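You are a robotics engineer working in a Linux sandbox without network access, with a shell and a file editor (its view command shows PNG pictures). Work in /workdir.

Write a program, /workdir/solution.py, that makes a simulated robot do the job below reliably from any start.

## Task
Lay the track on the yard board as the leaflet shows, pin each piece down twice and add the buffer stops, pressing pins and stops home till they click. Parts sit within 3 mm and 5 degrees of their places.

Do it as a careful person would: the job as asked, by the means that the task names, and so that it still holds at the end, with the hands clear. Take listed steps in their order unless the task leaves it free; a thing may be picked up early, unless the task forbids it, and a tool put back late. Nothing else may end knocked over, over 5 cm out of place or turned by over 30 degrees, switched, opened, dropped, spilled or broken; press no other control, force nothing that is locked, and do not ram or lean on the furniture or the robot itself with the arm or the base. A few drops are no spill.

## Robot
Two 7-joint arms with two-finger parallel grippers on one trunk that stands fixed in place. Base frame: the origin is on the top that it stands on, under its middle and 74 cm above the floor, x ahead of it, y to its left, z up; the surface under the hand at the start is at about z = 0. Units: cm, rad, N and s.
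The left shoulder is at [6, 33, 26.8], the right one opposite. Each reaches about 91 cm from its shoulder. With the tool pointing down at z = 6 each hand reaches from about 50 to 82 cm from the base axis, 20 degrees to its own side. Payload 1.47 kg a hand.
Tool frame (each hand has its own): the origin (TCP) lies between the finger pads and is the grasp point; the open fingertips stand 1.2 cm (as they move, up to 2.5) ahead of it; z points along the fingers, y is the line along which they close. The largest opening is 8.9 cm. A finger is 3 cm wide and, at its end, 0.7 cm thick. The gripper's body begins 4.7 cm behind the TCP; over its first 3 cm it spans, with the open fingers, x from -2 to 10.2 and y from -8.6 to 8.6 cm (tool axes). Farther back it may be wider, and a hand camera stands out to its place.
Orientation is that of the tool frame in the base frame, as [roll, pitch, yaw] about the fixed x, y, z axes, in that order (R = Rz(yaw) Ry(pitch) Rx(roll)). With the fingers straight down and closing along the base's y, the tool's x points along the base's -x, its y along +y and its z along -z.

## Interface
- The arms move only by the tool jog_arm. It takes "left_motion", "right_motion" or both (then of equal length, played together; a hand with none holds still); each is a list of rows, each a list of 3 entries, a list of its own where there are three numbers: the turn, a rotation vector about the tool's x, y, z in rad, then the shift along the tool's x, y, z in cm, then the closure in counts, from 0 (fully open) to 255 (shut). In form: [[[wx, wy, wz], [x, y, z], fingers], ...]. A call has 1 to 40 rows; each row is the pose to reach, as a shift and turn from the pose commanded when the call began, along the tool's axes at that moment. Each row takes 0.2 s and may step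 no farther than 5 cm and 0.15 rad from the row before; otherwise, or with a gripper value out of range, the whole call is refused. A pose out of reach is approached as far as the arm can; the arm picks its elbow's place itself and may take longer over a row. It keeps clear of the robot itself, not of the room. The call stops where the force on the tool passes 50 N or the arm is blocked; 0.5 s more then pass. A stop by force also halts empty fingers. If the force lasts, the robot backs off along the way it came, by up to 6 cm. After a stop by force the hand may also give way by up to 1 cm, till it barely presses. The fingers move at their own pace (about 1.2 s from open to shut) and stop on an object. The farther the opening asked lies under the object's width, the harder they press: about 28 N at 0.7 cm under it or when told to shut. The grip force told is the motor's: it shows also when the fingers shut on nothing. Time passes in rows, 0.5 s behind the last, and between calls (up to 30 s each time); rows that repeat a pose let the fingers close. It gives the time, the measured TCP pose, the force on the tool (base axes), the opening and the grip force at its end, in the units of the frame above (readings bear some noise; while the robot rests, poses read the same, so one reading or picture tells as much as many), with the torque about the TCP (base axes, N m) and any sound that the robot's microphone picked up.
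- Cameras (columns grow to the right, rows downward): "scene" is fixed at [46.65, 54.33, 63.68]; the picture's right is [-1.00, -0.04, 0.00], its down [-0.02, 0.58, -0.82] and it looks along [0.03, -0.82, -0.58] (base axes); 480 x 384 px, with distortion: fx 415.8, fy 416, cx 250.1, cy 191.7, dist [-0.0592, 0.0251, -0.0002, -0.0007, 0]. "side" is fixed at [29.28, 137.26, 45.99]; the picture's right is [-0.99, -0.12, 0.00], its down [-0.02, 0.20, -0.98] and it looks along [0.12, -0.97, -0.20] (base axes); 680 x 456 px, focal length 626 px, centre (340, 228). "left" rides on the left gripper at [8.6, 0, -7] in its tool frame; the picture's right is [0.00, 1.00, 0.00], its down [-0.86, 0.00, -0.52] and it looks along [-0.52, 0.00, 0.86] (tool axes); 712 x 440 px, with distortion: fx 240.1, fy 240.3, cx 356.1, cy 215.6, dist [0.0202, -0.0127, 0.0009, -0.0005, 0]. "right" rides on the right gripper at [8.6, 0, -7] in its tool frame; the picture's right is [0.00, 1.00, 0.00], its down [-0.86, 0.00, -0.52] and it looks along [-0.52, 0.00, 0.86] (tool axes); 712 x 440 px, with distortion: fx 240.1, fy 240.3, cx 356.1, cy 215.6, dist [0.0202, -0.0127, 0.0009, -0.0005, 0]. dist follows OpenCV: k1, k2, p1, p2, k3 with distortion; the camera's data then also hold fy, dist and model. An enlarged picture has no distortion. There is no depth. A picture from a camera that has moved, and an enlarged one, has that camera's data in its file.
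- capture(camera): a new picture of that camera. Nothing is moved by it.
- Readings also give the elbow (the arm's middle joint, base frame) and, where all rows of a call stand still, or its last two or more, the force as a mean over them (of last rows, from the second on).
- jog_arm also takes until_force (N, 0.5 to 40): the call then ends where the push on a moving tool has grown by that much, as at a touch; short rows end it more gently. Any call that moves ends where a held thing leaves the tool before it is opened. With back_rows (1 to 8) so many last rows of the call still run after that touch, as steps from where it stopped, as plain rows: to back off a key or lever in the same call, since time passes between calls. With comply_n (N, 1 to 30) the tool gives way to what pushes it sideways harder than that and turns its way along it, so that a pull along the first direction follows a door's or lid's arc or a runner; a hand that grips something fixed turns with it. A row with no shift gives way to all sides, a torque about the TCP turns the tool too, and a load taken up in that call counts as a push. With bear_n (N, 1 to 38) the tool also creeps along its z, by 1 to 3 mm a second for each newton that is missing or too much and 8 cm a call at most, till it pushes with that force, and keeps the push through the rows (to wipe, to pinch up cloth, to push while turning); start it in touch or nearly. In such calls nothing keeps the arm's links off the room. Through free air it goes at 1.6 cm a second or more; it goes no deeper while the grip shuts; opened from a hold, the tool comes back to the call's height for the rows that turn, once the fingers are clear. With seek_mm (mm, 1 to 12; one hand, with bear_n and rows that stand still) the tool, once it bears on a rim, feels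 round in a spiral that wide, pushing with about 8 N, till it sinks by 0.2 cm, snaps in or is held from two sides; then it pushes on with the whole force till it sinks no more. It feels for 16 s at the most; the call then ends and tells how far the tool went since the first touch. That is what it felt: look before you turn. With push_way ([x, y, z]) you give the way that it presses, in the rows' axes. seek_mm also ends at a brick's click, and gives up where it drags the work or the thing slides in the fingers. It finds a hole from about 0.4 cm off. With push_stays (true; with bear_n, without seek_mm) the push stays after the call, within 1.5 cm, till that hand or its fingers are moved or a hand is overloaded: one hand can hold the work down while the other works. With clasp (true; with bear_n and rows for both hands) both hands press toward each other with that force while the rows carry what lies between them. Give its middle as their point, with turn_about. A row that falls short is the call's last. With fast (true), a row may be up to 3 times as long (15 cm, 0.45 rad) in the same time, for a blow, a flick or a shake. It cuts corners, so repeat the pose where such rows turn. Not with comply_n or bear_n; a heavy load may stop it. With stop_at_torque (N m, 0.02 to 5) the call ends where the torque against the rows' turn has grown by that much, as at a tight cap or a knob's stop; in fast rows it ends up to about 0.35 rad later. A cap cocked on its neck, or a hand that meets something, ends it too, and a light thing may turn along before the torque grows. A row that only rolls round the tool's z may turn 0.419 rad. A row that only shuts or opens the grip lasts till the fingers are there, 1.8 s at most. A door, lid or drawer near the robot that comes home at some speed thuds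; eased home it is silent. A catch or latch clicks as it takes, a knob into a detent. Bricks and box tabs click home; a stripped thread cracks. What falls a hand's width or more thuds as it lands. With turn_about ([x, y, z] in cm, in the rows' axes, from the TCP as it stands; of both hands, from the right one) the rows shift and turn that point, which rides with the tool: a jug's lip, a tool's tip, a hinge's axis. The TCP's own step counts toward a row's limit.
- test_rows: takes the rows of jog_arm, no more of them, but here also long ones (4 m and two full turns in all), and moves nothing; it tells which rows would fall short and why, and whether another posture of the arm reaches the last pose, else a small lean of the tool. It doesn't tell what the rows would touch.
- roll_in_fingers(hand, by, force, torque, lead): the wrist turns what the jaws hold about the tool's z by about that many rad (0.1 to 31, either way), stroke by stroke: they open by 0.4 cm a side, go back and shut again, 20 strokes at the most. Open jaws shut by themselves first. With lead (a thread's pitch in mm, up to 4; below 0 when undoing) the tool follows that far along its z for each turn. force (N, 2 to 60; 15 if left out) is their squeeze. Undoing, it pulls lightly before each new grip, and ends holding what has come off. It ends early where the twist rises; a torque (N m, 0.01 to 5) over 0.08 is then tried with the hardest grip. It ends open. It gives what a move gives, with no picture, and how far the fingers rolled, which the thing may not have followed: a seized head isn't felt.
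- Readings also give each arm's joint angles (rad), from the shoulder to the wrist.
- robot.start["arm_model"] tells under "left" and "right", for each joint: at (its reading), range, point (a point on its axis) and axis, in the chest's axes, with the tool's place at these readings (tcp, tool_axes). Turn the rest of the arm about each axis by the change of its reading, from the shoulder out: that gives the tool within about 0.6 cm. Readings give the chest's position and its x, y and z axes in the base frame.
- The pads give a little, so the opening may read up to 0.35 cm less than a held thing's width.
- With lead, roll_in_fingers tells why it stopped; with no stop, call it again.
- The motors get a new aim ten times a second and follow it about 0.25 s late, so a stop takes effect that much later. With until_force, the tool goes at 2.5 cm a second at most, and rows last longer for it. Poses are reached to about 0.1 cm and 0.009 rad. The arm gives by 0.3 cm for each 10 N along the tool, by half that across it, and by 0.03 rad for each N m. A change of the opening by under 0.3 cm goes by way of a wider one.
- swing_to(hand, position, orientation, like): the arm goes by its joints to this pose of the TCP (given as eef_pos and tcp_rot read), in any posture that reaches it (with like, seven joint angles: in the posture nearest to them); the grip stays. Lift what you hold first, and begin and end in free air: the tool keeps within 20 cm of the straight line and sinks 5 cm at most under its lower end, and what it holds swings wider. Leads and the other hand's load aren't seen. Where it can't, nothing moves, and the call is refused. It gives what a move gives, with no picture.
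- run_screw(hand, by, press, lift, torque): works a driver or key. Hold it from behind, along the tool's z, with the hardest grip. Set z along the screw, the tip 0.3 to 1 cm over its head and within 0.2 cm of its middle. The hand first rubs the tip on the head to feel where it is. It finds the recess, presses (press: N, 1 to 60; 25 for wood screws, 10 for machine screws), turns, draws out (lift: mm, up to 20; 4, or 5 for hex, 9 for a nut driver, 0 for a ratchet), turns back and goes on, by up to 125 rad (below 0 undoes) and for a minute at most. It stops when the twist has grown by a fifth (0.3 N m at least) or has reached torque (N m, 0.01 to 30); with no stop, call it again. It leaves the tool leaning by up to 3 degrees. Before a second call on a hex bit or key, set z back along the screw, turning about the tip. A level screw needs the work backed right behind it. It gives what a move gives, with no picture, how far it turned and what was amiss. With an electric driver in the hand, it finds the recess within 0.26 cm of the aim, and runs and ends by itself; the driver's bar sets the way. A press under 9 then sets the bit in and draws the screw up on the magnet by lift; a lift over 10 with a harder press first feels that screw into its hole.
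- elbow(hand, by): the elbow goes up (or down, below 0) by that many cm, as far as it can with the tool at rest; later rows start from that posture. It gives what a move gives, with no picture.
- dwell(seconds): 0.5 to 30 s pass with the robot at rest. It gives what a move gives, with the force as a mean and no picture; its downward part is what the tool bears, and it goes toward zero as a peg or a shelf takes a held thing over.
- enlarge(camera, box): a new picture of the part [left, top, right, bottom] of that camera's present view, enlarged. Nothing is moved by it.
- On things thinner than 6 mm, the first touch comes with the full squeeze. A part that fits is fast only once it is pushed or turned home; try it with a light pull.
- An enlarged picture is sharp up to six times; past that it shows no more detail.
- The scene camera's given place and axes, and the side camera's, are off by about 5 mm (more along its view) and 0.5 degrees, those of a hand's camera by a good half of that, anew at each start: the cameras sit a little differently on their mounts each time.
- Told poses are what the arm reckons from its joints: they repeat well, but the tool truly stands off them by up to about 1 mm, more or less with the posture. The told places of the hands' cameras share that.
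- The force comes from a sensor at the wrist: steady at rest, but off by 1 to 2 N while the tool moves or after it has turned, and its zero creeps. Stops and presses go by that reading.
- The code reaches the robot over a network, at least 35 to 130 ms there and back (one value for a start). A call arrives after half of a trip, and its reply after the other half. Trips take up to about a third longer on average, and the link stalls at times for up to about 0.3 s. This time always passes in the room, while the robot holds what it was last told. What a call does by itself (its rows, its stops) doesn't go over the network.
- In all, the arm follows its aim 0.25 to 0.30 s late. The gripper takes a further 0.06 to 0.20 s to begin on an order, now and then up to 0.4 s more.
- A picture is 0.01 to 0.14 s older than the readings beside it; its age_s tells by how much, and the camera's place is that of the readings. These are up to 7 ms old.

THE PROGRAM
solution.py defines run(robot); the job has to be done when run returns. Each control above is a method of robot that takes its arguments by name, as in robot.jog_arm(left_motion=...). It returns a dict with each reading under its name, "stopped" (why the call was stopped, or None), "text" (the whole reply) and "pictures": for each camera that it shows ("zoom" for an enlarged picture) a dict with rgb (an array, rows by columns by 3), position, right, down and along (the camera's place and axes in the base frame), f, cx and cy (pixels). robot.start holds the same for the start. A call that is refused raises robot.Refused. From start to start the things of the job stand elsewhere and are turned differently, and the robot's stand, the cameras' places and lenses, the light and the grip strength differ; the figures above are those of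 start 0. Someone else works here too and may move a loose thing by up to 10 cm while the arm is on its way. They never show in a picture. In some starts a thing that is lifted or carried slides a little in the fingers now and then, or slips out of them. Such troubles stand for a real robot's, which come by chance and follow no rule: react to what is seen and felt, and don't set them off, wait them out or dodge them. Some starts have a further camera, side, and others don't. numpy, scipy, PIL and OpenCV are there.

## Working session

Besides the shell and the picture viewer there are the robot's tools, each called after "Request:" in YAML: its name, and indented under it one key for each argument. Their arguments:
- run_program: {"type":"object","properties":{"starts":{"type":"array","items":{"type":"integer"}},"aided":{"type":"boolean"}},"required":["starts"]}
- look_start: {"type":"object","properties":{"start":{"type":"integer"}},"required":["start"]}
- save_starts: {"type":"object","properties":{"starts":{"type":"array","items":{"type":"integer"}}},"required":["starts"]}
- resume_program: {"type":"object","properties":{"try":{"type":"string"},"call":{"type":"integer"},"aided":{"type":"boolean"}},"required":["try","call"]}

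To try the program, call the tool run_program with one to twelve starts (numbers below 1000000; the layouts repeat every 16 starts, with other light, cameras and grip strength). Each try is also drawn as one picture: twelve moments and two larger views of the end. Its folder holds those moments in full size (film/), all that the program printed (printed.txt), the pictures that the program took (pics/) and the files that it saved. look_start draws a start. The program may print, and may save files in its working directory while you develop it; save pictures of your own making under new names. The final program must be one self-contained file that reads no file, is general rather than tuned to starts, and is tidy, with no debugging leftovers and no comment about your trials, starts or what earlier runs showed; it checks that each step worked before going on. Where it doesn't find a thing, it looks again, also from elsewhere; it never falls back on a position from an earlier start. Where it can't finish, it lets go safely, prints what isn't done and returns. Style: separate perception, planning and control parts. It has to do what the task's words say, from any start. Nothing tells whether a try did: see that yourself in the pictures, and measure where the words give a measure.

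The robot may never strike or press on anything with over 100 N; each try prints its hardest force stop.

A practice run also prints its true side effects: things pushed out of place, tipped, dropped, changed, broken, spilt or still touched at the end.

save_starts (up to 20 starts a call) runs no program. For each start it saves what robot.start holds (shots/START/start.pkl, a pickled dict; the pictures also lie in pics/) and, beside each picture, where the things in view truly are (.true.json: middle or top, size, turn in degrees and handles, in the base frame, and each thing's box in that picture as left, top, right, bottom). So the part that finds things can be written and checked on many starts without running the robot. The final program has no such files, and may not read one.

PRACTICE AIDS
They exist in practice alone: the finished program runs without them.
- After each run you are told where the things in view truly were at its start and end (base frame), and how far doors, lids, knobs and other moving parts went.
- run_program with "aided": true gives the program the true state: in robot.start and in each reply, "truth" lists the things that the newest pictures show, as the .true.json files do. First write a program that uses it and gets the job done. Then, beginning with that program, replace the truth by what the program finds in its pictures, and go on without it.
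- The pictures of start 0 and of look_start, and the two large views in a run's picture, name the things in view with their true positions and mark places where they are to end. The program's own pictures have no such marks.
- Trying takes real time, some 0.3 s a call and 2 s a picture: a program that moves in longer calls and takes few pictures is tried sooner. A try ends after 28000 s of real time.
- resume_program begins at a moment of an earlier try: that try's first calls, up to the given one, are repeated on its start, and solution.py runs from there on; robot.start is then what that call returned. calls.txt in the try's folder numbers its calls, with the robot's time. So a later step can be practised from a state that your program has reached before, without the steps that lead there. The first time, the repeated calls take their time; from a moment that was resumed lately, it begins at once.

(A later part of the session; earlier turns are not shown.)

Request:
run_program:
  starts: [105,106,107,108,109,110,111,112,113,114,115,116]

```text
start 105: the program ran to its end; ended at 1145 s after 725 calls; force stops 0; side effects: none; picture: runs/051_start105/film.png
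truly, at the start (base frame, cm): yard board middle [47.4, -41.7, 1.6], turned 135.0 degrees; ballasted track point middle [51.8, -20.9, 1.8], turned 135.0 degrees; ballasted straight track middle [86.0, -47.5, 1.8], turned 140.0 degrees; ballasted straight track middle [71.2, -35.0, 1.8], turned 140.0 degrees; ballasted curved track middle [66.7, -40.3, 1.8], turned 140.0 degrees; ballasted straight track middle [81.5, -52.9, 1.8], turned 140.0 degrees; push pin middle [44.9, -0.6, 0.6], turned 0.0 degrees; push pin middle [62.6, -20.5, 0.6], turned 54.0 degrees; push pin middle [49.5, -10.0, 1.2], turned 47.0 degrees; push pin middle [53.0, -30.5, 1.2], turned -153.0 degrees; push pin middle [13.1, -0.3, 0.6], turned 133.0 degrees; push pin middle [37.0, -0.4, 1.7], turned 66.0 degrees; push pin middle [43.6, -11.3, 1.2], turned 63.0 degrees; push pin middle [23.1, 5.0, 0.6], turned 47.0 degrees; push pin middle [27.7, -15.9, 0.6], turned 75.0 degrees; push pin middle [26.1, -14.0, 0.6], turned -129.0 degrees
truly, at the end (base frame, cm): yard board middle [47.3, -41.7, 1.6], turned 135.0 degrees; ballasted track point middle [61.0, -52.8, 2.6], turned 135.0 degrees; ballasted straight track middle [33.8, -33.0, 2.6], turned -45.0 degrees; ballasted straight track middle [50.4, -40.0, 2.6], turned 135.0 degrees; ballasted curved track middle [46.6, -43.9, 2.6], turned 147.0 degrees; ballasted straight track middle [38.6, -28.2, 2.6], turned -45.0 degrees; push pin middle [66.5, -56.0, 3.1], turned 42.0 degrees; push pin middle [38.0, -37.1, 3.1], turned -18.0 degrees; push pin middle [46.2, -35.9, 3.1], turned 73.0 degrees; push pin middle [41.6, -40.6, 3.1], turned 18.0 degrees; push pin middle [51.7, -47.3, 3.1], turned 44.0 degrees; push pin middle [34.3,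 -24.1, 3.1], turned 15.0 degrees; push pin middle [29.6, -28.8, 3.1], turned -26.0 degrees; push pin middle [42.7, -32.4, 3.1], turned 49.0 degrees; push pin middle [54.6, -44.2, 3.1], turned 162.0 degrees; push pin middle [58.1, -47.7, 3.1], turned -104.0 degrees
Done.

start 106: the program ran to its end; ended at 1316 s after 798 calls; force stops 0; side effects: none; picture: runs/051_start106/film.png
truly, at the start (base frame, cm): yard board middle [36.8, -31.1, 1.6], turned 135.0 degrees; ballasted track point middle [41.2, -10.3, 1.8], turned 135.0 degrees; ballasted straight track middle [75.5, -37.3, 1.8], turned 135.0 degrees; ballasted straight track middle [61.9, -23.5, 1.8], turned 135.0 degrees; ballasted curved track middle [56.9, -28.4, 1.8], turned 135.0 degrees; ballasted straight track middle [70.5, -42.2, 1.8], turned 135.0 degrees; push pin middle [33.7, 10.6, 0.6], turned 46.0 degrees; push pin middle [16.1, -5.1, 0.6], turned -26.0 degrees; push pin middle [27.8, 11.4, 1.3], turned -161.0 degrees; push pin middle [13.0, -0.7, 0.6], turned 156.0 degrees; push pin middle [40.0, 2.2, 0.6], turned 114.0 degrees; push pin middle [53.0, -9.8, 0.6], turned 79.0 degrees; push pin middle [36.1, 9.8, 0.6], turned -119.0 degrees; push pin middle [49.0, -4.4, 0.6], turned 78.0 degrees; push pin middle [34.3, -13.0, 1.2], turned 129.0 degrees; push pin middle [17.6, 7.0, 1.2], turned 141.0 degrees
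truly, at the end (base frame, cm): yard board middle [36.6, -31.0, 1.6], turned 135.0 degrees; ballasted track point middle [50.3, -42.1, 2.6], turned 135.0 degrees; ballasted straight track middle [23.1, -22.3, 2.6], turned -45.0 degrees; ballasted straight track middle [39.7, -29.4, 2.6], turned 135.0 degrees; ballasted curved track middle [35.9, -33.3, 2.6], turned 146.0 degrees; ballasted straight track middle [27.8, -17.6, 2.6], turned 135.0 degrees; push pin middle [47.4, -37.0, 3.1], turned -14.0 degrees; push pin middle [32.0, -21.7, 3.1], turned 48.0 degrees; push pin middle [27.3, -26.4, 3.1], turned -19.0 degrees; push pin middle [35.5, -25.2, 3.1], turned 14.0 degrees; push pin middle [41.0, -36.6, 3.1], turned -72.0 degrees; push pin middle [23.6, -13.4, 3.1], turned 82.0 degrees; push pin middle [55.8, -45.3, 3.1], turned 77.0 degrees; push pin middle [43.9, -33.5, 3.1], turned 17.0 degrees; push pin middle [30.9, -29.9, 3.1], turned 18.0 degrees; push pin middle [18.9, -18.1, 3.1], turned 14.0 degrees
Done.

start 107: the program ran to its end; ended at 1267 s after 777 calls; force stops 0; side effects: none; picture: runs/051_start107/film.png
truly, at the start (base frame, cm): yard board middle [47.4, -41.7, 1.6], turned 135.0 degrees; ballasted track point middle [51.8, -20.9, 1.8], turned 135.0 degrees; ballasted straight track middle [85.3, -48.8, 1.8], turned 132.0 degrees; ballasted straight track middle [72.4, -34.3, 1.8], turned 132.0 degrees; ballasted curved track middle [67.2, -38.9, 1.8], turned 132.0 degrees; ballasted straight track middle [80.1, -53.4, 1.8], turned 132.0 degrees; push pin middle [54.4, -15.6, 1.2], turned 147.0 degrees; push pin middle [52.3, -7.8, 0.6], turned -52.0 degrees; push pin middle [53.2, -29.8, 1.2], turned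 45.0 degrees; push pin middle [42.1, -3.2, 1.2], turned -155.0 degrees; push pin middle [27.8, -11.0, 0.6], turned -32.0 degrees; push pin middle [45.7, -0.5, 0.6], turned 158.0 degrees; push pin middle [35.6, -4.4, 2.4], turned -159.0 degrees; push pin middle [18.5, -14.4, 0.6], turned -22.0 degrees; push pin middle [54.5, -10.3, 0.6], turned 132.0 degrees; push pin middle [43.1, 4.2, 0.6], turned -92.0 degrees
truly, at the end (base frame, cm): yard board middle [47.1, -41.7, 1.6], turned 135.0 degrees; ballasted track point middle [60.9, -52.8, 2.6], turned 136.0 degrees; ballasted straight track middle [33.6, -33.0, 2.6], turned -45.0 degrees; ballasted straight track middle [50.3, -40.0, 2.6], turned 136.0 degrees; ballasted curved track middle [46.5, -43.9, 2.6], turned 147.0 degrees; ballasted straight track middle [38.3, -28.2, 2.6], turned -44.0 degrees; push pin middle [66.4, -55.9, 3.1], turned 42.0 degrees; push pin middle [54.5, -44.2, 3.1], turned 68.0 degrees; push pin middle [51.6, -47.3, 3.1], turned 75.0 degrees; push pin middle [34.1, -24.1, 3.1], turned 15.0 degrees; push pin middle [42.5, -32.4, 3.1], turned 52.0 degrees; push pin middle [37.8, -37.1, 3.1], turned -16.0 degrees; push pin middle [29.4, -28.8, 3.1], turned 16.0 degrees; push pin middle [46.1, -35.9, 3.1], turned 78.0 degrees; push pin middle [41.4, -40.6, 3.1], turned -17.0 degrees; push pin middle [58.0, -47.6, 3.1], turned 43.0 degrees
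Done.

start 108: the program ran to its end; ended at 1408 s after 798 calls; force stops 0; side effects: none; picture: runs/051_start108/film.png
truly, at the start (base frame, cm): yard board middle [47.4, -41.7, 1.6], turned 135.0 degrees; ballasted track point middle [51.8, -20.9, 1.8], turned 135.0 degrees; ballasted straight track middle [85.4, -48.5, 1.8], turned 131.0 degrees; ballasted straight track middle [72.7, -33.8, 1.8], turned 131.0 degrees; ballasted curved track middle [67.4, -38.4, 1.8], turned 131.0 degrees; ballasted straight track middle [80.2, -53.1, 1.8], turned 131.0 degrees; push pin middle [47.6, -2.1, 0.6], turned 67.0 degrees; push pin middle [45.7, 0.1, 0.6], turned -64.0 degrees; push pin middle [49.5, -28.1, 1.2], turned 53.0 degrees; push pin middle [30.2, -4.3, 2.5], turned 18.0 degrees; push pin middle [21.1, -4.6, 0.6], turned -48.0 degrees; push pin middle [24.7, 6.1, 0.6], turned -10.0 degrees; push pin middle [48.3, -24.7, 1.2], turned -31.0 degrees; push pin middle [36.6, -13.9, 2.5], turned -117.0 degrees; push pin middle [39.1, -0.5, 1.5], turned 135.0 degrees; push pin middle [39.9, -3.4, 1.2], turned -11.0 degrees
truly, at the end (base frame, cm): yard board middle [47.2, -41.7, 1.6], turned 135.0 degrees; ballasted track point middle [61.0, -52.8, 2.6], turned 135.0 degrees; ballasted straight track middle [33.7, -33.0, 2.6], turned -44.0 degrees; ballasted straight track middle [50.4, -40.0, 2.6], turned 135.0 degrees; ballasted curved track middle [46.6, -44.0, 2.6], turned 147.0 degrees; ballasted straight track middle [38.5, -28.3, 2.6], turned -44.0 degrees; push pin middle [42.7, -32.4, 3.1], turned 14.0 degrees; push pin middle [46.2, -35.9, 3.1], turned 107.0 degrees; push pin middle [34.3, -24.1, 3.1], turned 53.0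 degrees; push pin middle [29.6, -28.8, 3.1], turned -123.0 degrees; push pin middle [66.5, -56.0, 3.1], turned 78.0 degrees; push pin middle [58.1, -47.7, 3.1], turned 76.0 degrees; push pin middle [51.7, -47.3, 3.1], turned 45.0 degrees; push pin middle [38.0, -37.2, 3.1], turned 18.0 degrees; push pin middle [54.6, -44.2, 3.1], turned -106.0 degrees; push pin middle [41.6, -40.6, 3.1], turned 15.0 degrees
Done.

start 109: the program ran to its end; ended at 1746 s after 1067 calls; force stops 0; side effects: none; picture: runs/051_start109/film.png
truly, at the start (base frame, cm): yard board middle [43.9, -31.1, 1.6], turned 135.0 degrees; ballasted track point middle [48.2, -10.3, 1.8], turned 135.0 degrees; ballasted straight track middle [81.2, -36.9, 1.8], turned 137.0 degrees; ballasted straight track middle [67.0, -23.6, 1.8], turned 137.0 degrees; ballasted curved track middle [62.3, -28.8, 1.8], turned 137.0 degrees; ballasted straight track middle [76.5, -42.0, 1.8], turned 137.0 degrees; push pin middle [36.6, 15.9, 0.6], turned -162.0 degrees; push pin middle [42.1, 7.5, 0.6], turned -141.0 degrees; push pin middle [55.2, -4.5, 0.6], turned -174.0 degrees; push pin middle [62.3, -8.0, 0.6], turned -12.0 degrees; push pin middle [26.8, 15.6, 0.6], turned -66.0 degrees; push pin middle [20.2, 1.0, 0.6], turned 94.0 degrees; push pin middle [35.4, 5.5, 1.2], turned 178.0 degrees; push pin middle [22.7, 9.2, 0.6], turned -23.0 degrees; push pin middle [24.0, 14.8, 0.6], turned 42.0 degrees; push pin middle [52.8, -2.8, 0.6], turned -62.0 degrees
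truly, at the end (base frame, cm): yard board middle [43.3, -31.2, 1.6], turned 136.0 degrees; ballasted track point middle [57.3, -42.1, 2.6], turned 136.0 degrees; ballasted straight track middle [29.8, -22.7, 2.6], turned -44.0 degrees; ballasted straight track middle [46.5, -29.6, 2.6], turned 136.0 degrees; ballasted curved track middle [42.7, -33.5, 2.6], turned 147.0 degrees; ballasted straight track middle [34.4, -17.9, 2.6], turned 136.0 degrees; push pin middle [50.7, -33.6, 3.1], turned 77.0 degrees; push pin middle [30.2, -13.8, 3.1], turned -77.0 degrees; push pin middle [25.5, -18.6, 3.1], turned 15.0 degrees; push pin middle [62.8, -45.3, 3.1], turned 75.0 degrees; push pin middle [38.7, -22.0, 3.1], turned -86.0 degrees; push pin middle [47.9, -36.8, 3.1], turned 107.0 degrees; push pin middle [37.7, -30.2, 3.1], turned -16.0 degrees; push pin middle [54.3, -37.1, 3.1], turned 107.0 degrees; push pin middle [42.2, -25.4, 3.1], turned 48.0 degrees; push pin middle [34.0, -26.8, 3.1], turned 18.0 degrees
Done.

start 110: the program ran to its end; ended at 1304 s after 780 calls; force stops 0; side effects: none; picture: runs/051_start110/film.png
truly, at the start (base frame, cm): yard board middle [47.4, -41.7, 1.6], turned 135.0 degrees; ballasted track point middle [51.8, -20.9, 1.8], turned 135.0 degrees; ballasted straight track middle [85.2, -47.9, 1.8], turned 138.0 degrees; ballasted straight track middle [70.7, -35.1, 1.8], turned 138.0 degrees; ballasted curved track middle [66.1, -40.3, 1.8], turned 138.0 degrees; ballasted straight track middle [80.6, -53.2, 1.8], turned 138.0 degrees; push pin middle [29.2, -11.9, 0.6], turned -3.0 degrees; push pin middle [52.3, -32.6, 0.6], turned 38.0 degrees; push pin middle [20.1, -7.6, 0.6], turned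 139.0 degrees; push pin middle [41.3, -17.9, 1.2], turned 88.0 degrees; push pin middle [53.8, -8.6, 0.6], turned 10.0 degrees; push pin middle [46.5, -3.7, 0.6], turned -53.0 degrees; push pin middle [41.9, -23.5, 0.6], turned -95.0 degrees; push pin middle [46.7, -23.1, 1.2], turned 155.0 degrees; push pin middle [51.0, -5.3, 0.6], turned 30.0 degrees; push pin middle [59.4, -16.3, 1.6], turned 132.0 degrees
truly, at the end (base frame, cm): yard board middle [47.3, -41.7, 1.6], turned 135.0 degrees; ballasted track point middle [61.1, -52.8, 2.6], turned 135.0 degrees; ballasted straight track middle [33.9, -32.9, 2.6], turned -45.0 degrees; ballasted straight track middle [50.5, -40.0, 2.6], turned 135.0 degrees; ballasted curved track middle [46.7, -43.9, 2.6], turned 147.0 degrees; ballasted straight track middle [38.6, -28.2, 2.6], turned -44.0 degrees; push pin middle [42.8, -32.4, 3.1], turned 18.0 degrees; push pin middle [51.8, -47.3, 3.1], turned 78.0 degrees; push pin middle [66.5, -56.0, 3.1], turned 79.0 degrees; push pin middle [41.7, -40.6, 3.1], turned 20.0 degrees; push pin middle [46.3, -35.9, 3.1], turned 66.0 degrees; push pin middle [38.1, -37.1, 3.1], turned -17.0 degrees; push pin middle [29.7, -28.7, 3.1], turned 70.0 degrees; push pin middle [58.2, -47.7, 3.1], turned 71.0 degrees; push pin middle [54.7, -44.2, 3.1], turned 80.0 degrees; push pin middle [34.5, -24.0, 3.1], turned 7.0 degrees
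Done.

start 111: the program ran to its end; ended at 1184 s after 757 calls; force stops 0; side effects: none; picture: runs/051_start111/film.png
truly, at the start (base frame, cm): yard board middle [47.0, -41.6, 1.6], turned -43.0 degrees; ballasted track point middle [48.2, -17.4, 1.8], turned 135.0 degrees; ballasted straight track middle [82.3, -45.3, 1.8], turned 134.0 degrees; ballasted straight track middle [68.9, -31.3, 1.8], turned 134.0 degrees; ballasted curved track middle [63.9, -36.2, 1.8], turned 134.0 degrees; ballasted straight track middle [77.3, -50.2, 1.8], turned 134.0 degrees; push pin middle [24.9, -11.0, 0.6], turned 34.0 degrees; push pin middle [28.9, 12.6, 0.6], turned 64.0 degrees; push pin middle [32.0, 4.4, 1.2], turned -60.0 degrees; push pin middle [24.0, 9.6, 0.6], turned -60.0 degrees; push pin middle [16.4, -6.0, 0.6], turned 19.0 degrees; push pin middle [18.8, 0.9, 0.6], turned 33.0 degrees; push pin middle [53.2, -30.9, 0.6], turned -155.0 degrees; push pin middle [28.2, -14.2, 0.6], turned 76.0 degrees; push pin middle [37.9, 4.5, 0.6], turned 58.0 degrees; push pin middle [18.0, -14.3, 0.6], turned -85.0 degrees
truly, at the end (base frame, cm): yard board middle [46.8, -41.7, 1.6], turned -43.0 degrees; ballasted track point middle [32.7, -31.2, 2.6], turned -43.0 degrees; ballasted straight track middle [60.6, -50.0, 2.6], turned 137.0 degrees; ballasted straight track middle [43.7, -43.4, 2.6], turned 137.0 degrees; ballasted curved track middle [47.3, -39.4, 2.6], turned -31.0 degrees; ballasted straight track middle [56.0, -54.8, 2.6], turned 137.0 degrees; push pin middle [35.8, -36.1, 3.1], turned 20.0 degrees; push pin middle [48.1, -47.5, 3.1], turned 83.0 degrees; push pin middle [60.4, -58.9, 3.1], turned 36.0 degrees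; push pin middle [27.1, -28.1, 3.2], turned -16.0 degrees; push pin middle [42.2, -36.3, 3.1], turned 14.0 degrees; push pin middle [51.7, -50.8, 3.1], turned 74.0 degrees; push pin middle [64.9, -54.0, 3.1], turned 44.0 degrees; push pin middle [39.4, -39.5, 3.1], turned 22.0 degrees; push pin middle [52.5, -42.6, 3.1], turned 74.0 degrees; push pin middle [56.2, -46.0, 3.1], turned 167.0 degrees
Done.

start 112: the program ran to its end; ended at 1268 s after 782 calls; force stops 0; side effects: none; picture: runs/051_start112/film.png
truly, at the start (base frame, cm): yard board middle [47.4, -41.7, 1.6], turned 135.0 degrees; ballasted track point middle [51.8, -20.9, 1.8], turned 135.0 degrees; ballasted straight track middle [83.7, -49.0, 1.8], turned 134.0 degrees; ballasted straight track middle [70.1, -35.2, 1.8], turned 134.0 degrees; ballasted curved track middle [65.1, -40.1, 1.8], turned 134.0 degrees; ballasted straight track middle [78.7, -53.9, 1.8], turned 134.0 degrees; push pin middle [17.7, -7.6, 0.6], turned -118.0 degrees; push pin middle [27.0, -3.3, 0.6], turned -128.0 degrees; push pin middle [41.4, -3.1, 1.2], turned 147.0 degrees; push pin middle [28.8, 7.6, 0.6], turned 78.0 degrees; push pin middle [42.8, 1.2, 0.6], turned -20.0 degrees; push pin middle [60.0, -15.0, 0.6], turned -55.0 degrees; push pin middle [30.7, -13.1, 0.6], turned 147.0 degrees; push pin middle [45.7, -26.2, 1.6], turned 5.0 degrees; push pin middle [54.6, -31.5, 1.2], turned -177.0 degrees; push pin middle [45.8, -9.1, 1.2], turned 0.0 degrees
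truly, at the end (base frame, cm): yard board middle [47.2, -41.8, 1.6], turned 135.0 degrees; ballasted track point middle [61.0, -52.9, 2.6], turned 135.0 degrees; ballasted straight track middle [33.7, -33.0, 2.6], turned -44.0 degrees; ballasted straight track middle [50.4, -40.1, 2.6], turned 135.0 degrees; ballasted curved track middle [46.6, -44.0, 2.6], turned 147.0 degrees; ballasted straight track middle [38.4, -28.3, 2.6], turned -44.0 degrees; push pin middle [66.5, -56.0, 3.1], turned 42.0 degrees; push pin middle [34.3, -24.2, 3.1], turned 47.0 degrees; push pin middle [58.1, -47.7, 3.1], turned 76.0 degrees; push pin middle [54.6, -44.3, 3.1], turned 105.0 degrees; push pin middle [46.2, -36.0, 3.1], turned 106.0 degrees; push pin middle [29.5, -28.9, 3.1], turned -164.0 degrees; push pin middle [42.7, -32.5, 3.1], turned 17.0 degrees; push pin middle [41.6, -40.7, 3.1], turned 165.0 degrees; push pin middle [38.0, -37.2, 3.1], turned 22.0 degrees; push pin middle [51.7, -47.3, 3.1], turned 43.0 degrees
Done.

start 113: the program ran to its end; ended at 1225 s after 779 calls; force stops 0; side effects: none; picture: runs/051_start113/film.png
truly, at the start (base frame, cm): yard board middle [36.8, -31.1, 1.6], turned 135.0 degrees; ballasted track point middle [41.2, -10.3, 1.8], turned 135.0 degrees; ballasted straight track middle [74.7, -36.7, 1.8], turned 132.0 degrees; ballasted straight track middle [61.6, -22.4, 1.8], turned 132.0 degrees; ballasted curved track middle [56.4, -27.1, 1.8], turned 132.0 degrees; ballasted straight track middle [69.5, -41.4, 1.8], turned 132.0 degrees; push pin middle [37.8, -14.7, 1.2], turned 155.0 degrees; push pin middle [19.9, 14.6, 0.6], turned 79.0 degrees; push pin middle [49.1, -6.3, 0.6], turned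 -122.0 degrees; push pin middle [16.0, 11.5, 0.6], turned 109.0 degrees; push pin middle [44.8, -2.2, 0.6], turned -121.0 degrees; push pin middle [24.5, 14.4, 1.2], turned -38.0 degrees; push pin middle [19.4, 18.9, 0.6], turned 164.0 degrees; push pin middle [42.0, 1.7, 1.6], turned 152.0 degrees; push pin middle [10.1, 0.7, 0.6], turned -156.0 degrees; push pin middle [44.1, 0.9, 0.6], turned 167.0 degrees
truly, at the end (base frame, cm): yard board middle [36.5, -31.3, 1.6], turned 136.0 degrees; ballasted track point middle [50.3, -42.3, 2.6], turned 136.0 degrees; ballasted straight track middle [23.0, -22.7, 2.6], turned -44.0 degrees; ballasted straight track middle [39.7, -29.6, 2.6], turned 136.0 degrees; ballasted curved track middle [36.0, -33.5, 2.6], turned 147.0 degrees; ballasted straight track middle [27.7, -17.9, 2.6], turned 136.0 degrees; push pin middle [55.9, -45.4, 3.1], turned 78.0 degrees; push pin middle [35.4, -25.5, 3.1], turned 97.0 degrees; push pin middle [30.9, -30.2, 3.1], turned -105.0 degrees; push pin middle [43.9, -33.7, 3.1], turned 13.0 degrees; push pin middle [23.5, -13.8, 3.1], turned 49.0 degrees; push pin middle [47.4, -37.2, 3.1], turned 76.0 degrees; push pin middle [31.9, -22.0, 3.1], turned 3.0 degrees; push pin middle [27.2, -26.8, 3.1], turned 162.0 degrees; push pin middle [41.0, -36.8, 3.1], turned 13.0 degrees; push pin middle [18.8, -18.5, 3.1], turned -15.0 degrees
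Done.

start 114: the program ran to its end; ended at 1145 s after 730 calls; force stops 0; side effects: none; picture: runs/051_start114/film.png
truly, at the start (base frame, cm): yard board middle [47.4, -41.7, 1.6], turned 135.0 degrees; ballasted track point middle [51.8, -20.9, 1.8], turned 135.0 degrees; ballasted straight track middle [84.7, -49.0, 1.8], turned 137.0 degrees; ballasted straight track middle [70.7, -35.6, 1.8], turned 137.0 degrees; ballasted curved track middle [65.8, -40.7, 1.8], turned 137.0 degrees; ballasted straight track middle [79.9, -54.0, 1.8], turned 137.0 degrees; push pin middle [32.9, 8.7, 0.6], turned -14.0 degrees; push pin middle [15.0, -5.8, 0.6], turned -120.0 degrees; push pin middle [54.5, -10.7, 0.6], turned -3.0 degrees; push pin middle [20.0, -19.9, 0.6], turned -101.0 degrees; push pin middle [25.8, -12.8, 0.6], turned -117.0 degrees; push pin middle [28.1, -9.7, 0.6], turned -167.0 degrees; push pin middle [59.4, -20.3, 1.2], turned 56.0 degrees; push pin middle [61.5, -27.3, 0.6], turned -117.0 degrees; push pin middle [28.5, 6.0, 0.6], turned -114.0 degrees; push pin middle [21.6, -9.4, 0.6], turned -65.0 degrees
truly, at the end (base frame, cm): yard board middle [47.3, -41.7, 1.6], turned 135.0 degrees; ballasted track point middle [61.0, -52.8, 2.6], turned 135.0 degrees; ballasted straight track middle [33.8, -33.0, 2.6], turned -45.0 degrees; ballasted straight track middle [50.5, -40.1, 2.6], turned 135.0 degrees; ballasted curved track middle [46.7, -44.0, 2.6], turned 147.0 degrees; ballasted straight track middle [38.6, -28.3, 2.6], turned -44.0 degrees; push pin middle [58.2, -47.7, 3.1], turned 18.0 degrees; push pin middle [34.4, -24.1, 3.1], turned 13.0 degrees; push pin middle [41.7, -40.6, 3.1], turned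 41.0 degrees; push pin middle [42.8, -32.4, 3.1], turned -23.0 degrees; push pin middle [66.5, -56.0, 3.1], turned 44.0 degrees; push pin middle [46.3, -35.9, 3.1], turned 74.0 degrees; push pin middle [29.7, -28.8, 3.1], turned -19.0 degrees; push pin middle [38.1, -37.1, 3.1], turned -19.0 degrees; push pin middle [54.7, -44.2, 3.1], turned 100.0 degrees; push pin middle [51.7, -47.3, 3.1], turned 52.0 degrees
Done.

start 115: the program ran to its end; ended at 1130 s after 692 calls; force stops 0; side effects: none; picture: runs/051_start115/film.png
truly, at the start (base frame, cm): yard board middle [43.9, -31.1, 1.6], turned 135.0 degrees; ballasted track point middle [48.2, -10.3, 1.8], turned 135.0 degrees; ballasted straight track middle [82.6, -37.2, 1.8], turned 139.0 degrees; ballasted straight track middle [67.9, -24.6, 1.8], turned 139.0 degrees; ballasted curved track middle [63.3, -29.9, 1.8], turned 139.0 degrees; ballasted straight track middle [78.0, -42.5, 1.8], turned 139.0 degrees; push pin middle [19.6, 1.0, 0.6], turned -175.0 degrees; push pin middle [31.6, 7.5, 1.2], turned 44.0 degrees; push pin middle [25.5, 0.2, 0.6], turned 91.0 degrees; push pin middle [42.0, 10.2, 0.6], turned 150.0 degrees; push pin middle [16.8, 9.7, 0.6], turned 156.0 degrees; push pin middle [60.0, -6.6, 0.6], turned 113.0 degrees; push pin middle [30.8, 12.0, 1.2], turned 118.0 degrees; push pin middle [16.2, -8.5, 0.6], turned -136.0 degrees; push pin middle [19.6, 12.2, 0.6], turned 3.0 degrees; push pin middle [37.7, 2.8, 1.2], turned -172.0 degrees
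truly, at the end (base frame, cm): yard board middle [43.5, -31.3, 1.6], turned 136.0 degrees; ballasted track point middle [57.3, -42.2, 2.6], turned 136.0 degrees; ballasted straight track middle [29.9, -22.7, 2.6], turned -44.0 degrees; ballasted straight track middle [46.6, -29.6, 2.6], turned 136.0 degrees; ballasted curved track middle [42.9, -33.5, 2.6], turned 147.0 degrees; ballasted straight track middle [34.6, -18.0, 2.6], turned 136.0 degrees; push pin middle [54.4, -37.2, 3.1], turned 76.0 degrees; push pin middle [25.7, -18.6, 3.1], turned 14.0 degrees; push pin middle [38.8, -22.1, 3.1], turned 49.0 degrees; push pin middle [62.9, -45.4, 3.1], turned 168.0 degrees; push pin middle [48.0, -36.8, 3.1], turned -15.0 degrees; push pin middle [50.9, -33.7, 3.1], turned -164.0 degrees; push pin middle [34.2, -26.9, 3.1], turned 21.0 degrees; push pin middle [42.4, -25.5, 3.1], turned 12.0 degrees; push pin middle [30.3, -13.9, 3.1], turned 49.0 degrees; push pin middle [37.8, -30.3, 3.1], turned -17.0 degrees
Done.

start 116: the program ran to its end; ended at 1308 s after 793 calls; force stops 0; side effects: none; picture: runs/051_start116/film.png
truly, at the start (base frame, cm): yard board middle [43.9, -31.1, 1.6], turned 135.0 degrees; ballasted track point middle [48.2, -10.3, 1.8], turned 135.0 degrees; ballasted straight track middle [81.4, -36.9, 1.8], turned 137.0 degrees; ballasted straight track middle [67.4, -23.5, 1.8], turned 137.0 degrees; ballasted curved track middle [62.5, -28.6, 1.8], turned 137.0 degrees; ballasted straight track middle [76.6, -41.9, 1.8], turned 137.0 degrees; push pin middle [56.5, -11.0, 1.3], turned 87.0 degrees; push pin middle [59.8, -7.8, 0.6], turned -53.0 degrees; push pin middle [10.7, 0.6, 0.6], turned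 -37.0 degrees; push pin middle [35.3, 16.1, 0.6], turned 115.0 degrees; push pin middle [17.0, 12.4, 0.6], turned 33.0 degrees; push pin middle [48.9, -2.3, 1.2], turned 31.0 degrees; push pin middle [61.7, -11.2, 0.6], turned -31.0 degrees; push pin middle [45.4, 4.7, 1.6], turned 171.0 degrees; push pin middle [26.3, 10.0, 0.6], turned -145.0 degrees; push pin middle [37.2, 13.3, 0.6], turned 9.0 degrees
truly, at the end (base frame, cm): yard board middle [43.5, -31.3, 1.6], turned 136.0 degrees; ballasted track point middle [57.3, -42.2, 2.6], turned 136.0 degrees; ballasted straight track middle [30.0, -22.7, 2.6], turned -44.0 degrees; ballasted straight track middle [46.6, -29.6, 2.6], turned 136.0 degrees; ballasted curved track middle [43.0, -33.6, 2.6], turned 147.0 degrees; ballasted straight track middle [34.7, -17.9, 2.6], turned 136.0 degrees; push pin middle [37.8, -30.2, 3.1], turned 21.0 degrees; push pin middle [62.9, -45.4, 3.1], turned 72.0 degrees; push pin middle [48.0, -36.8, 3.1], turned 106.0 degrees; push pin middle [34.2, -26.8, 3.1], turned 8.0 degrees; push pin middle [50.9, -33.7, 3.1], turned 78.0 degrees; push pin middle [54.4, -37.1, 3.1], turned 107.0 degrees; push pin middle [25.7, -18.6, 3.1], turned -17.0 degrees; push pin middle [42.4, -25.5, 3.1], turned -34.0 degrees; push pin middle [30.4, -13.8, 3.1], turned -46.0 degrees; push pin middle [38.9, -22.0, 3.1], turned 13.0 degrees
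Done.
```

```bash
cd /workdir; ls runs/051_start105 runs/051_start105/film; ls runs/051_start105/pics | tail -8; tail -12 runs/051_start105/calls.txt | cut -c1-200; grep -il "pop\|thud" runs/051_*/calls.txt
```

```text
runs/051_start105:
calls.txt
film
film.png
pics
printed.txt
solution.py

runs/051_start105/film:
00_0s.png
01_45s.png
02_106s.png
03_138s.png
04_196s.png
05_273s.png
06_382s.png
07_526s.png
08_724s.png
09_846s.png
10_991s.png
11_1145s.png
772_zoom.json
772_zoom.png
774_zoom.json
774_zoom.png
776_zoom.json
776_zoom.png
778_zoom.json
778_zoom.png
714 1116.6 s jog_arm
715 1116.6 s enlarge
716 1123.7 s swing_to
717 1124.7 s swing_to
718 1124.8 s enlarge
719 1126.0 s jog_arm
720 1126.1 s enlarge
721 1135.5 s swing_to
722 1135.7 s enlarge
723 1137.2 s jog_arm
724 1137.2 s enlarge
725 1145.2 s swing_to
```

View /workdir/runs/051_start109/film.png

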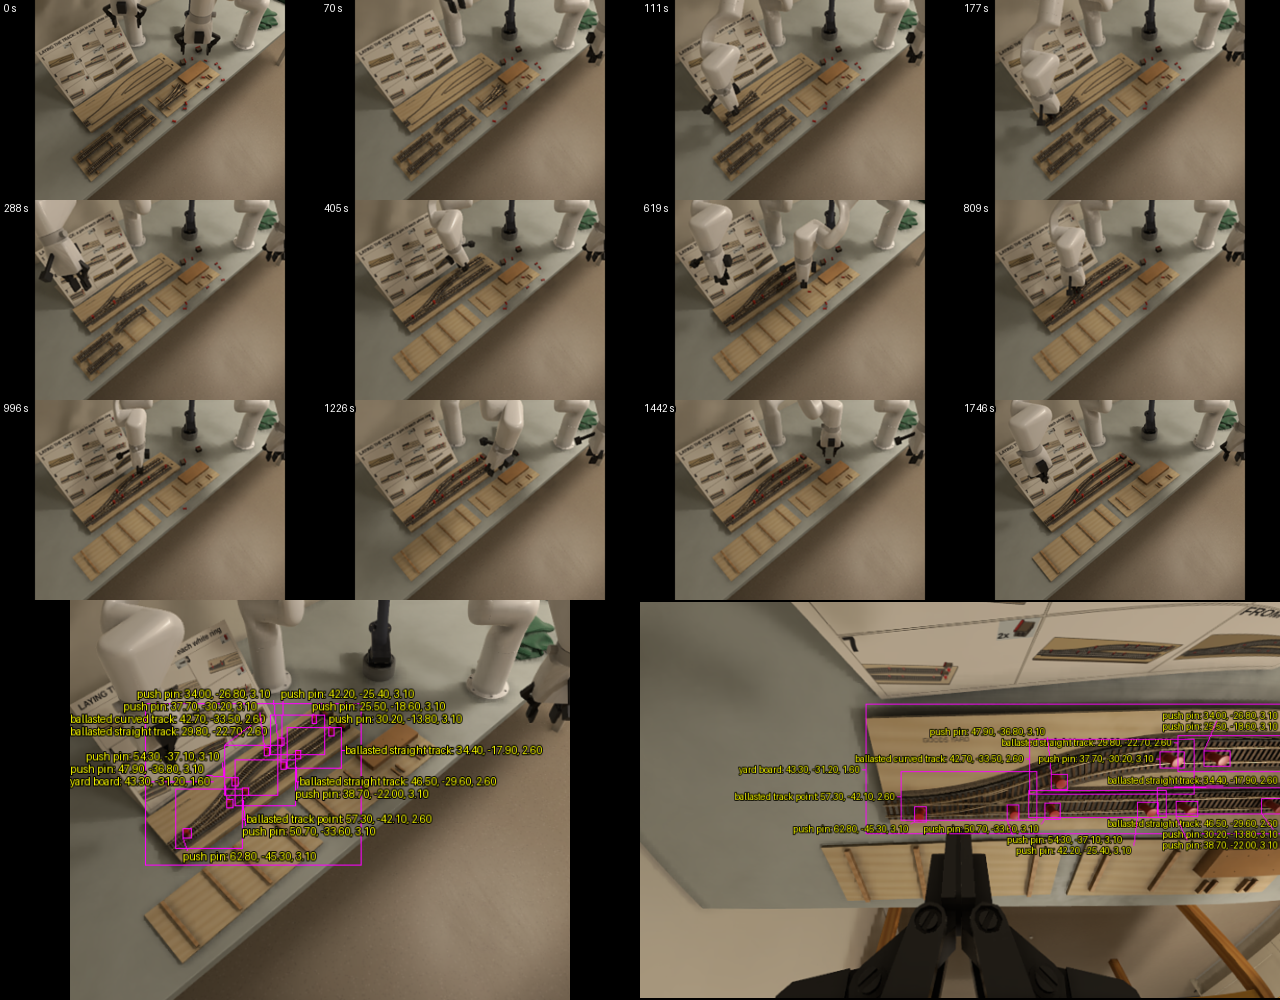

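```bash
cd /workdir && python3 - <<'EOF'
import glob,cv2,numpy as np,re
T=[]
for s in range(105,117):
    fs=sorted(glob.glob(f'runs/051_start{s}/pics/*_zoom.png'),key=lambda f:int(re.findall(r'(\d+)_zoom',f)[0]))
    im=cv2.imread(fs[-1]); im=cv2.resize(im,(560,346),interpolation=cv2.INTER_AREA)
    cv2.putText(im,str(s),(5,22),0,0.7,(0,255,255),2); T.append(im)
cv2.imwrite('v/a.png',np.vstack([np.hstack(T[i:i+3]) for i in range(0,12,3)]))
EOF
```

```text
(no output)
```

View /workdir/v/a.png

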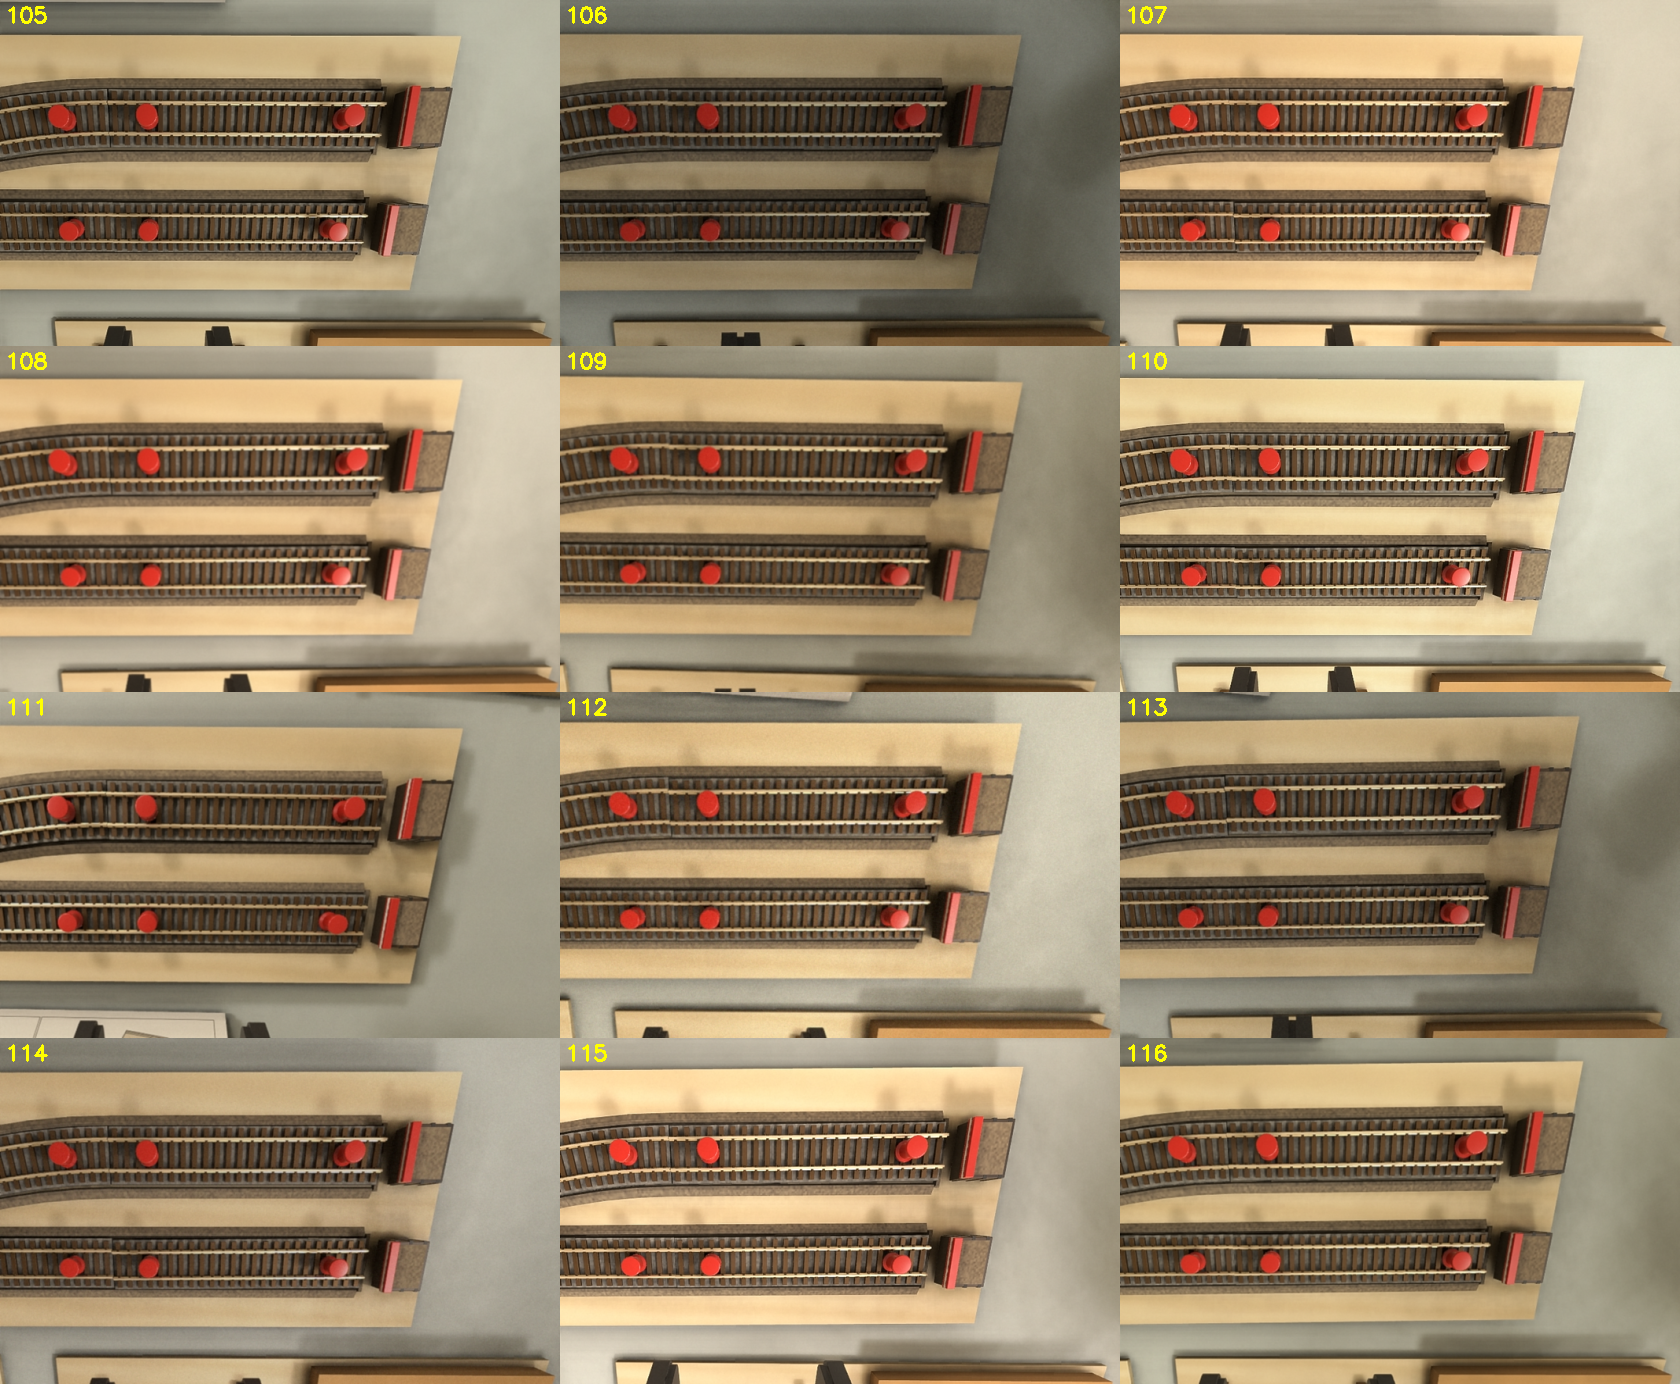

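```bash
cd /workdir && cat runs/051_start109/pics/$(ls runs/051_start109/pics | grep json | sort -n | tail -1) | tr -d '\n ' | cut -c1-600; echo; python3 - <<'EOF'
import glob,cv2,numpy as np,re
s=109
calls=[l.split() for l in open(f'runs/051_start{s}/calls.txt') if l[0].isdigit()]
pc=[c for c in calls if c[3] in('enlarge',)]
fs=sorted(glob.glob(f'runs/051_start{s}/pics/*_zoom.png'),key=lambda f:int(re.findall(r'(\d+)_zoom',f)[0]))
print(len(pc),len(fs))
sel=[(c,f) for c,f in zip(pc[::-1],fs[::-1]) if float(c[1])>1180][::-1]
print(len(sel))
T=[]
for c,f in sel:
    im=cv2.resize(cv2.imread(f),(210,130),interpolation=cv2.INTER_AREA); cv2.putText(im,c[0]+' '+c[1],(3,12),0,0.4,(0,255,255),1); T.append(im)
while len(T)%8: T.append(T[0]*0)
cv2.imwrite('v/a.png',np.vstack([np.hstack(T[i:i+8]) for i in range(0,len(T),8)]))
EOF
```

```text
{"position":[35.46,-23.29,28.13],"right":[-0.7272,0.6864,0.0002],"down":[0.6556,0.6946,0.2962],"along":[0.2032,0.2155,-0.9551],"f":466.0,"cx":226.0,"cy":367.1,"age_s":0.086}

279 279
94
```

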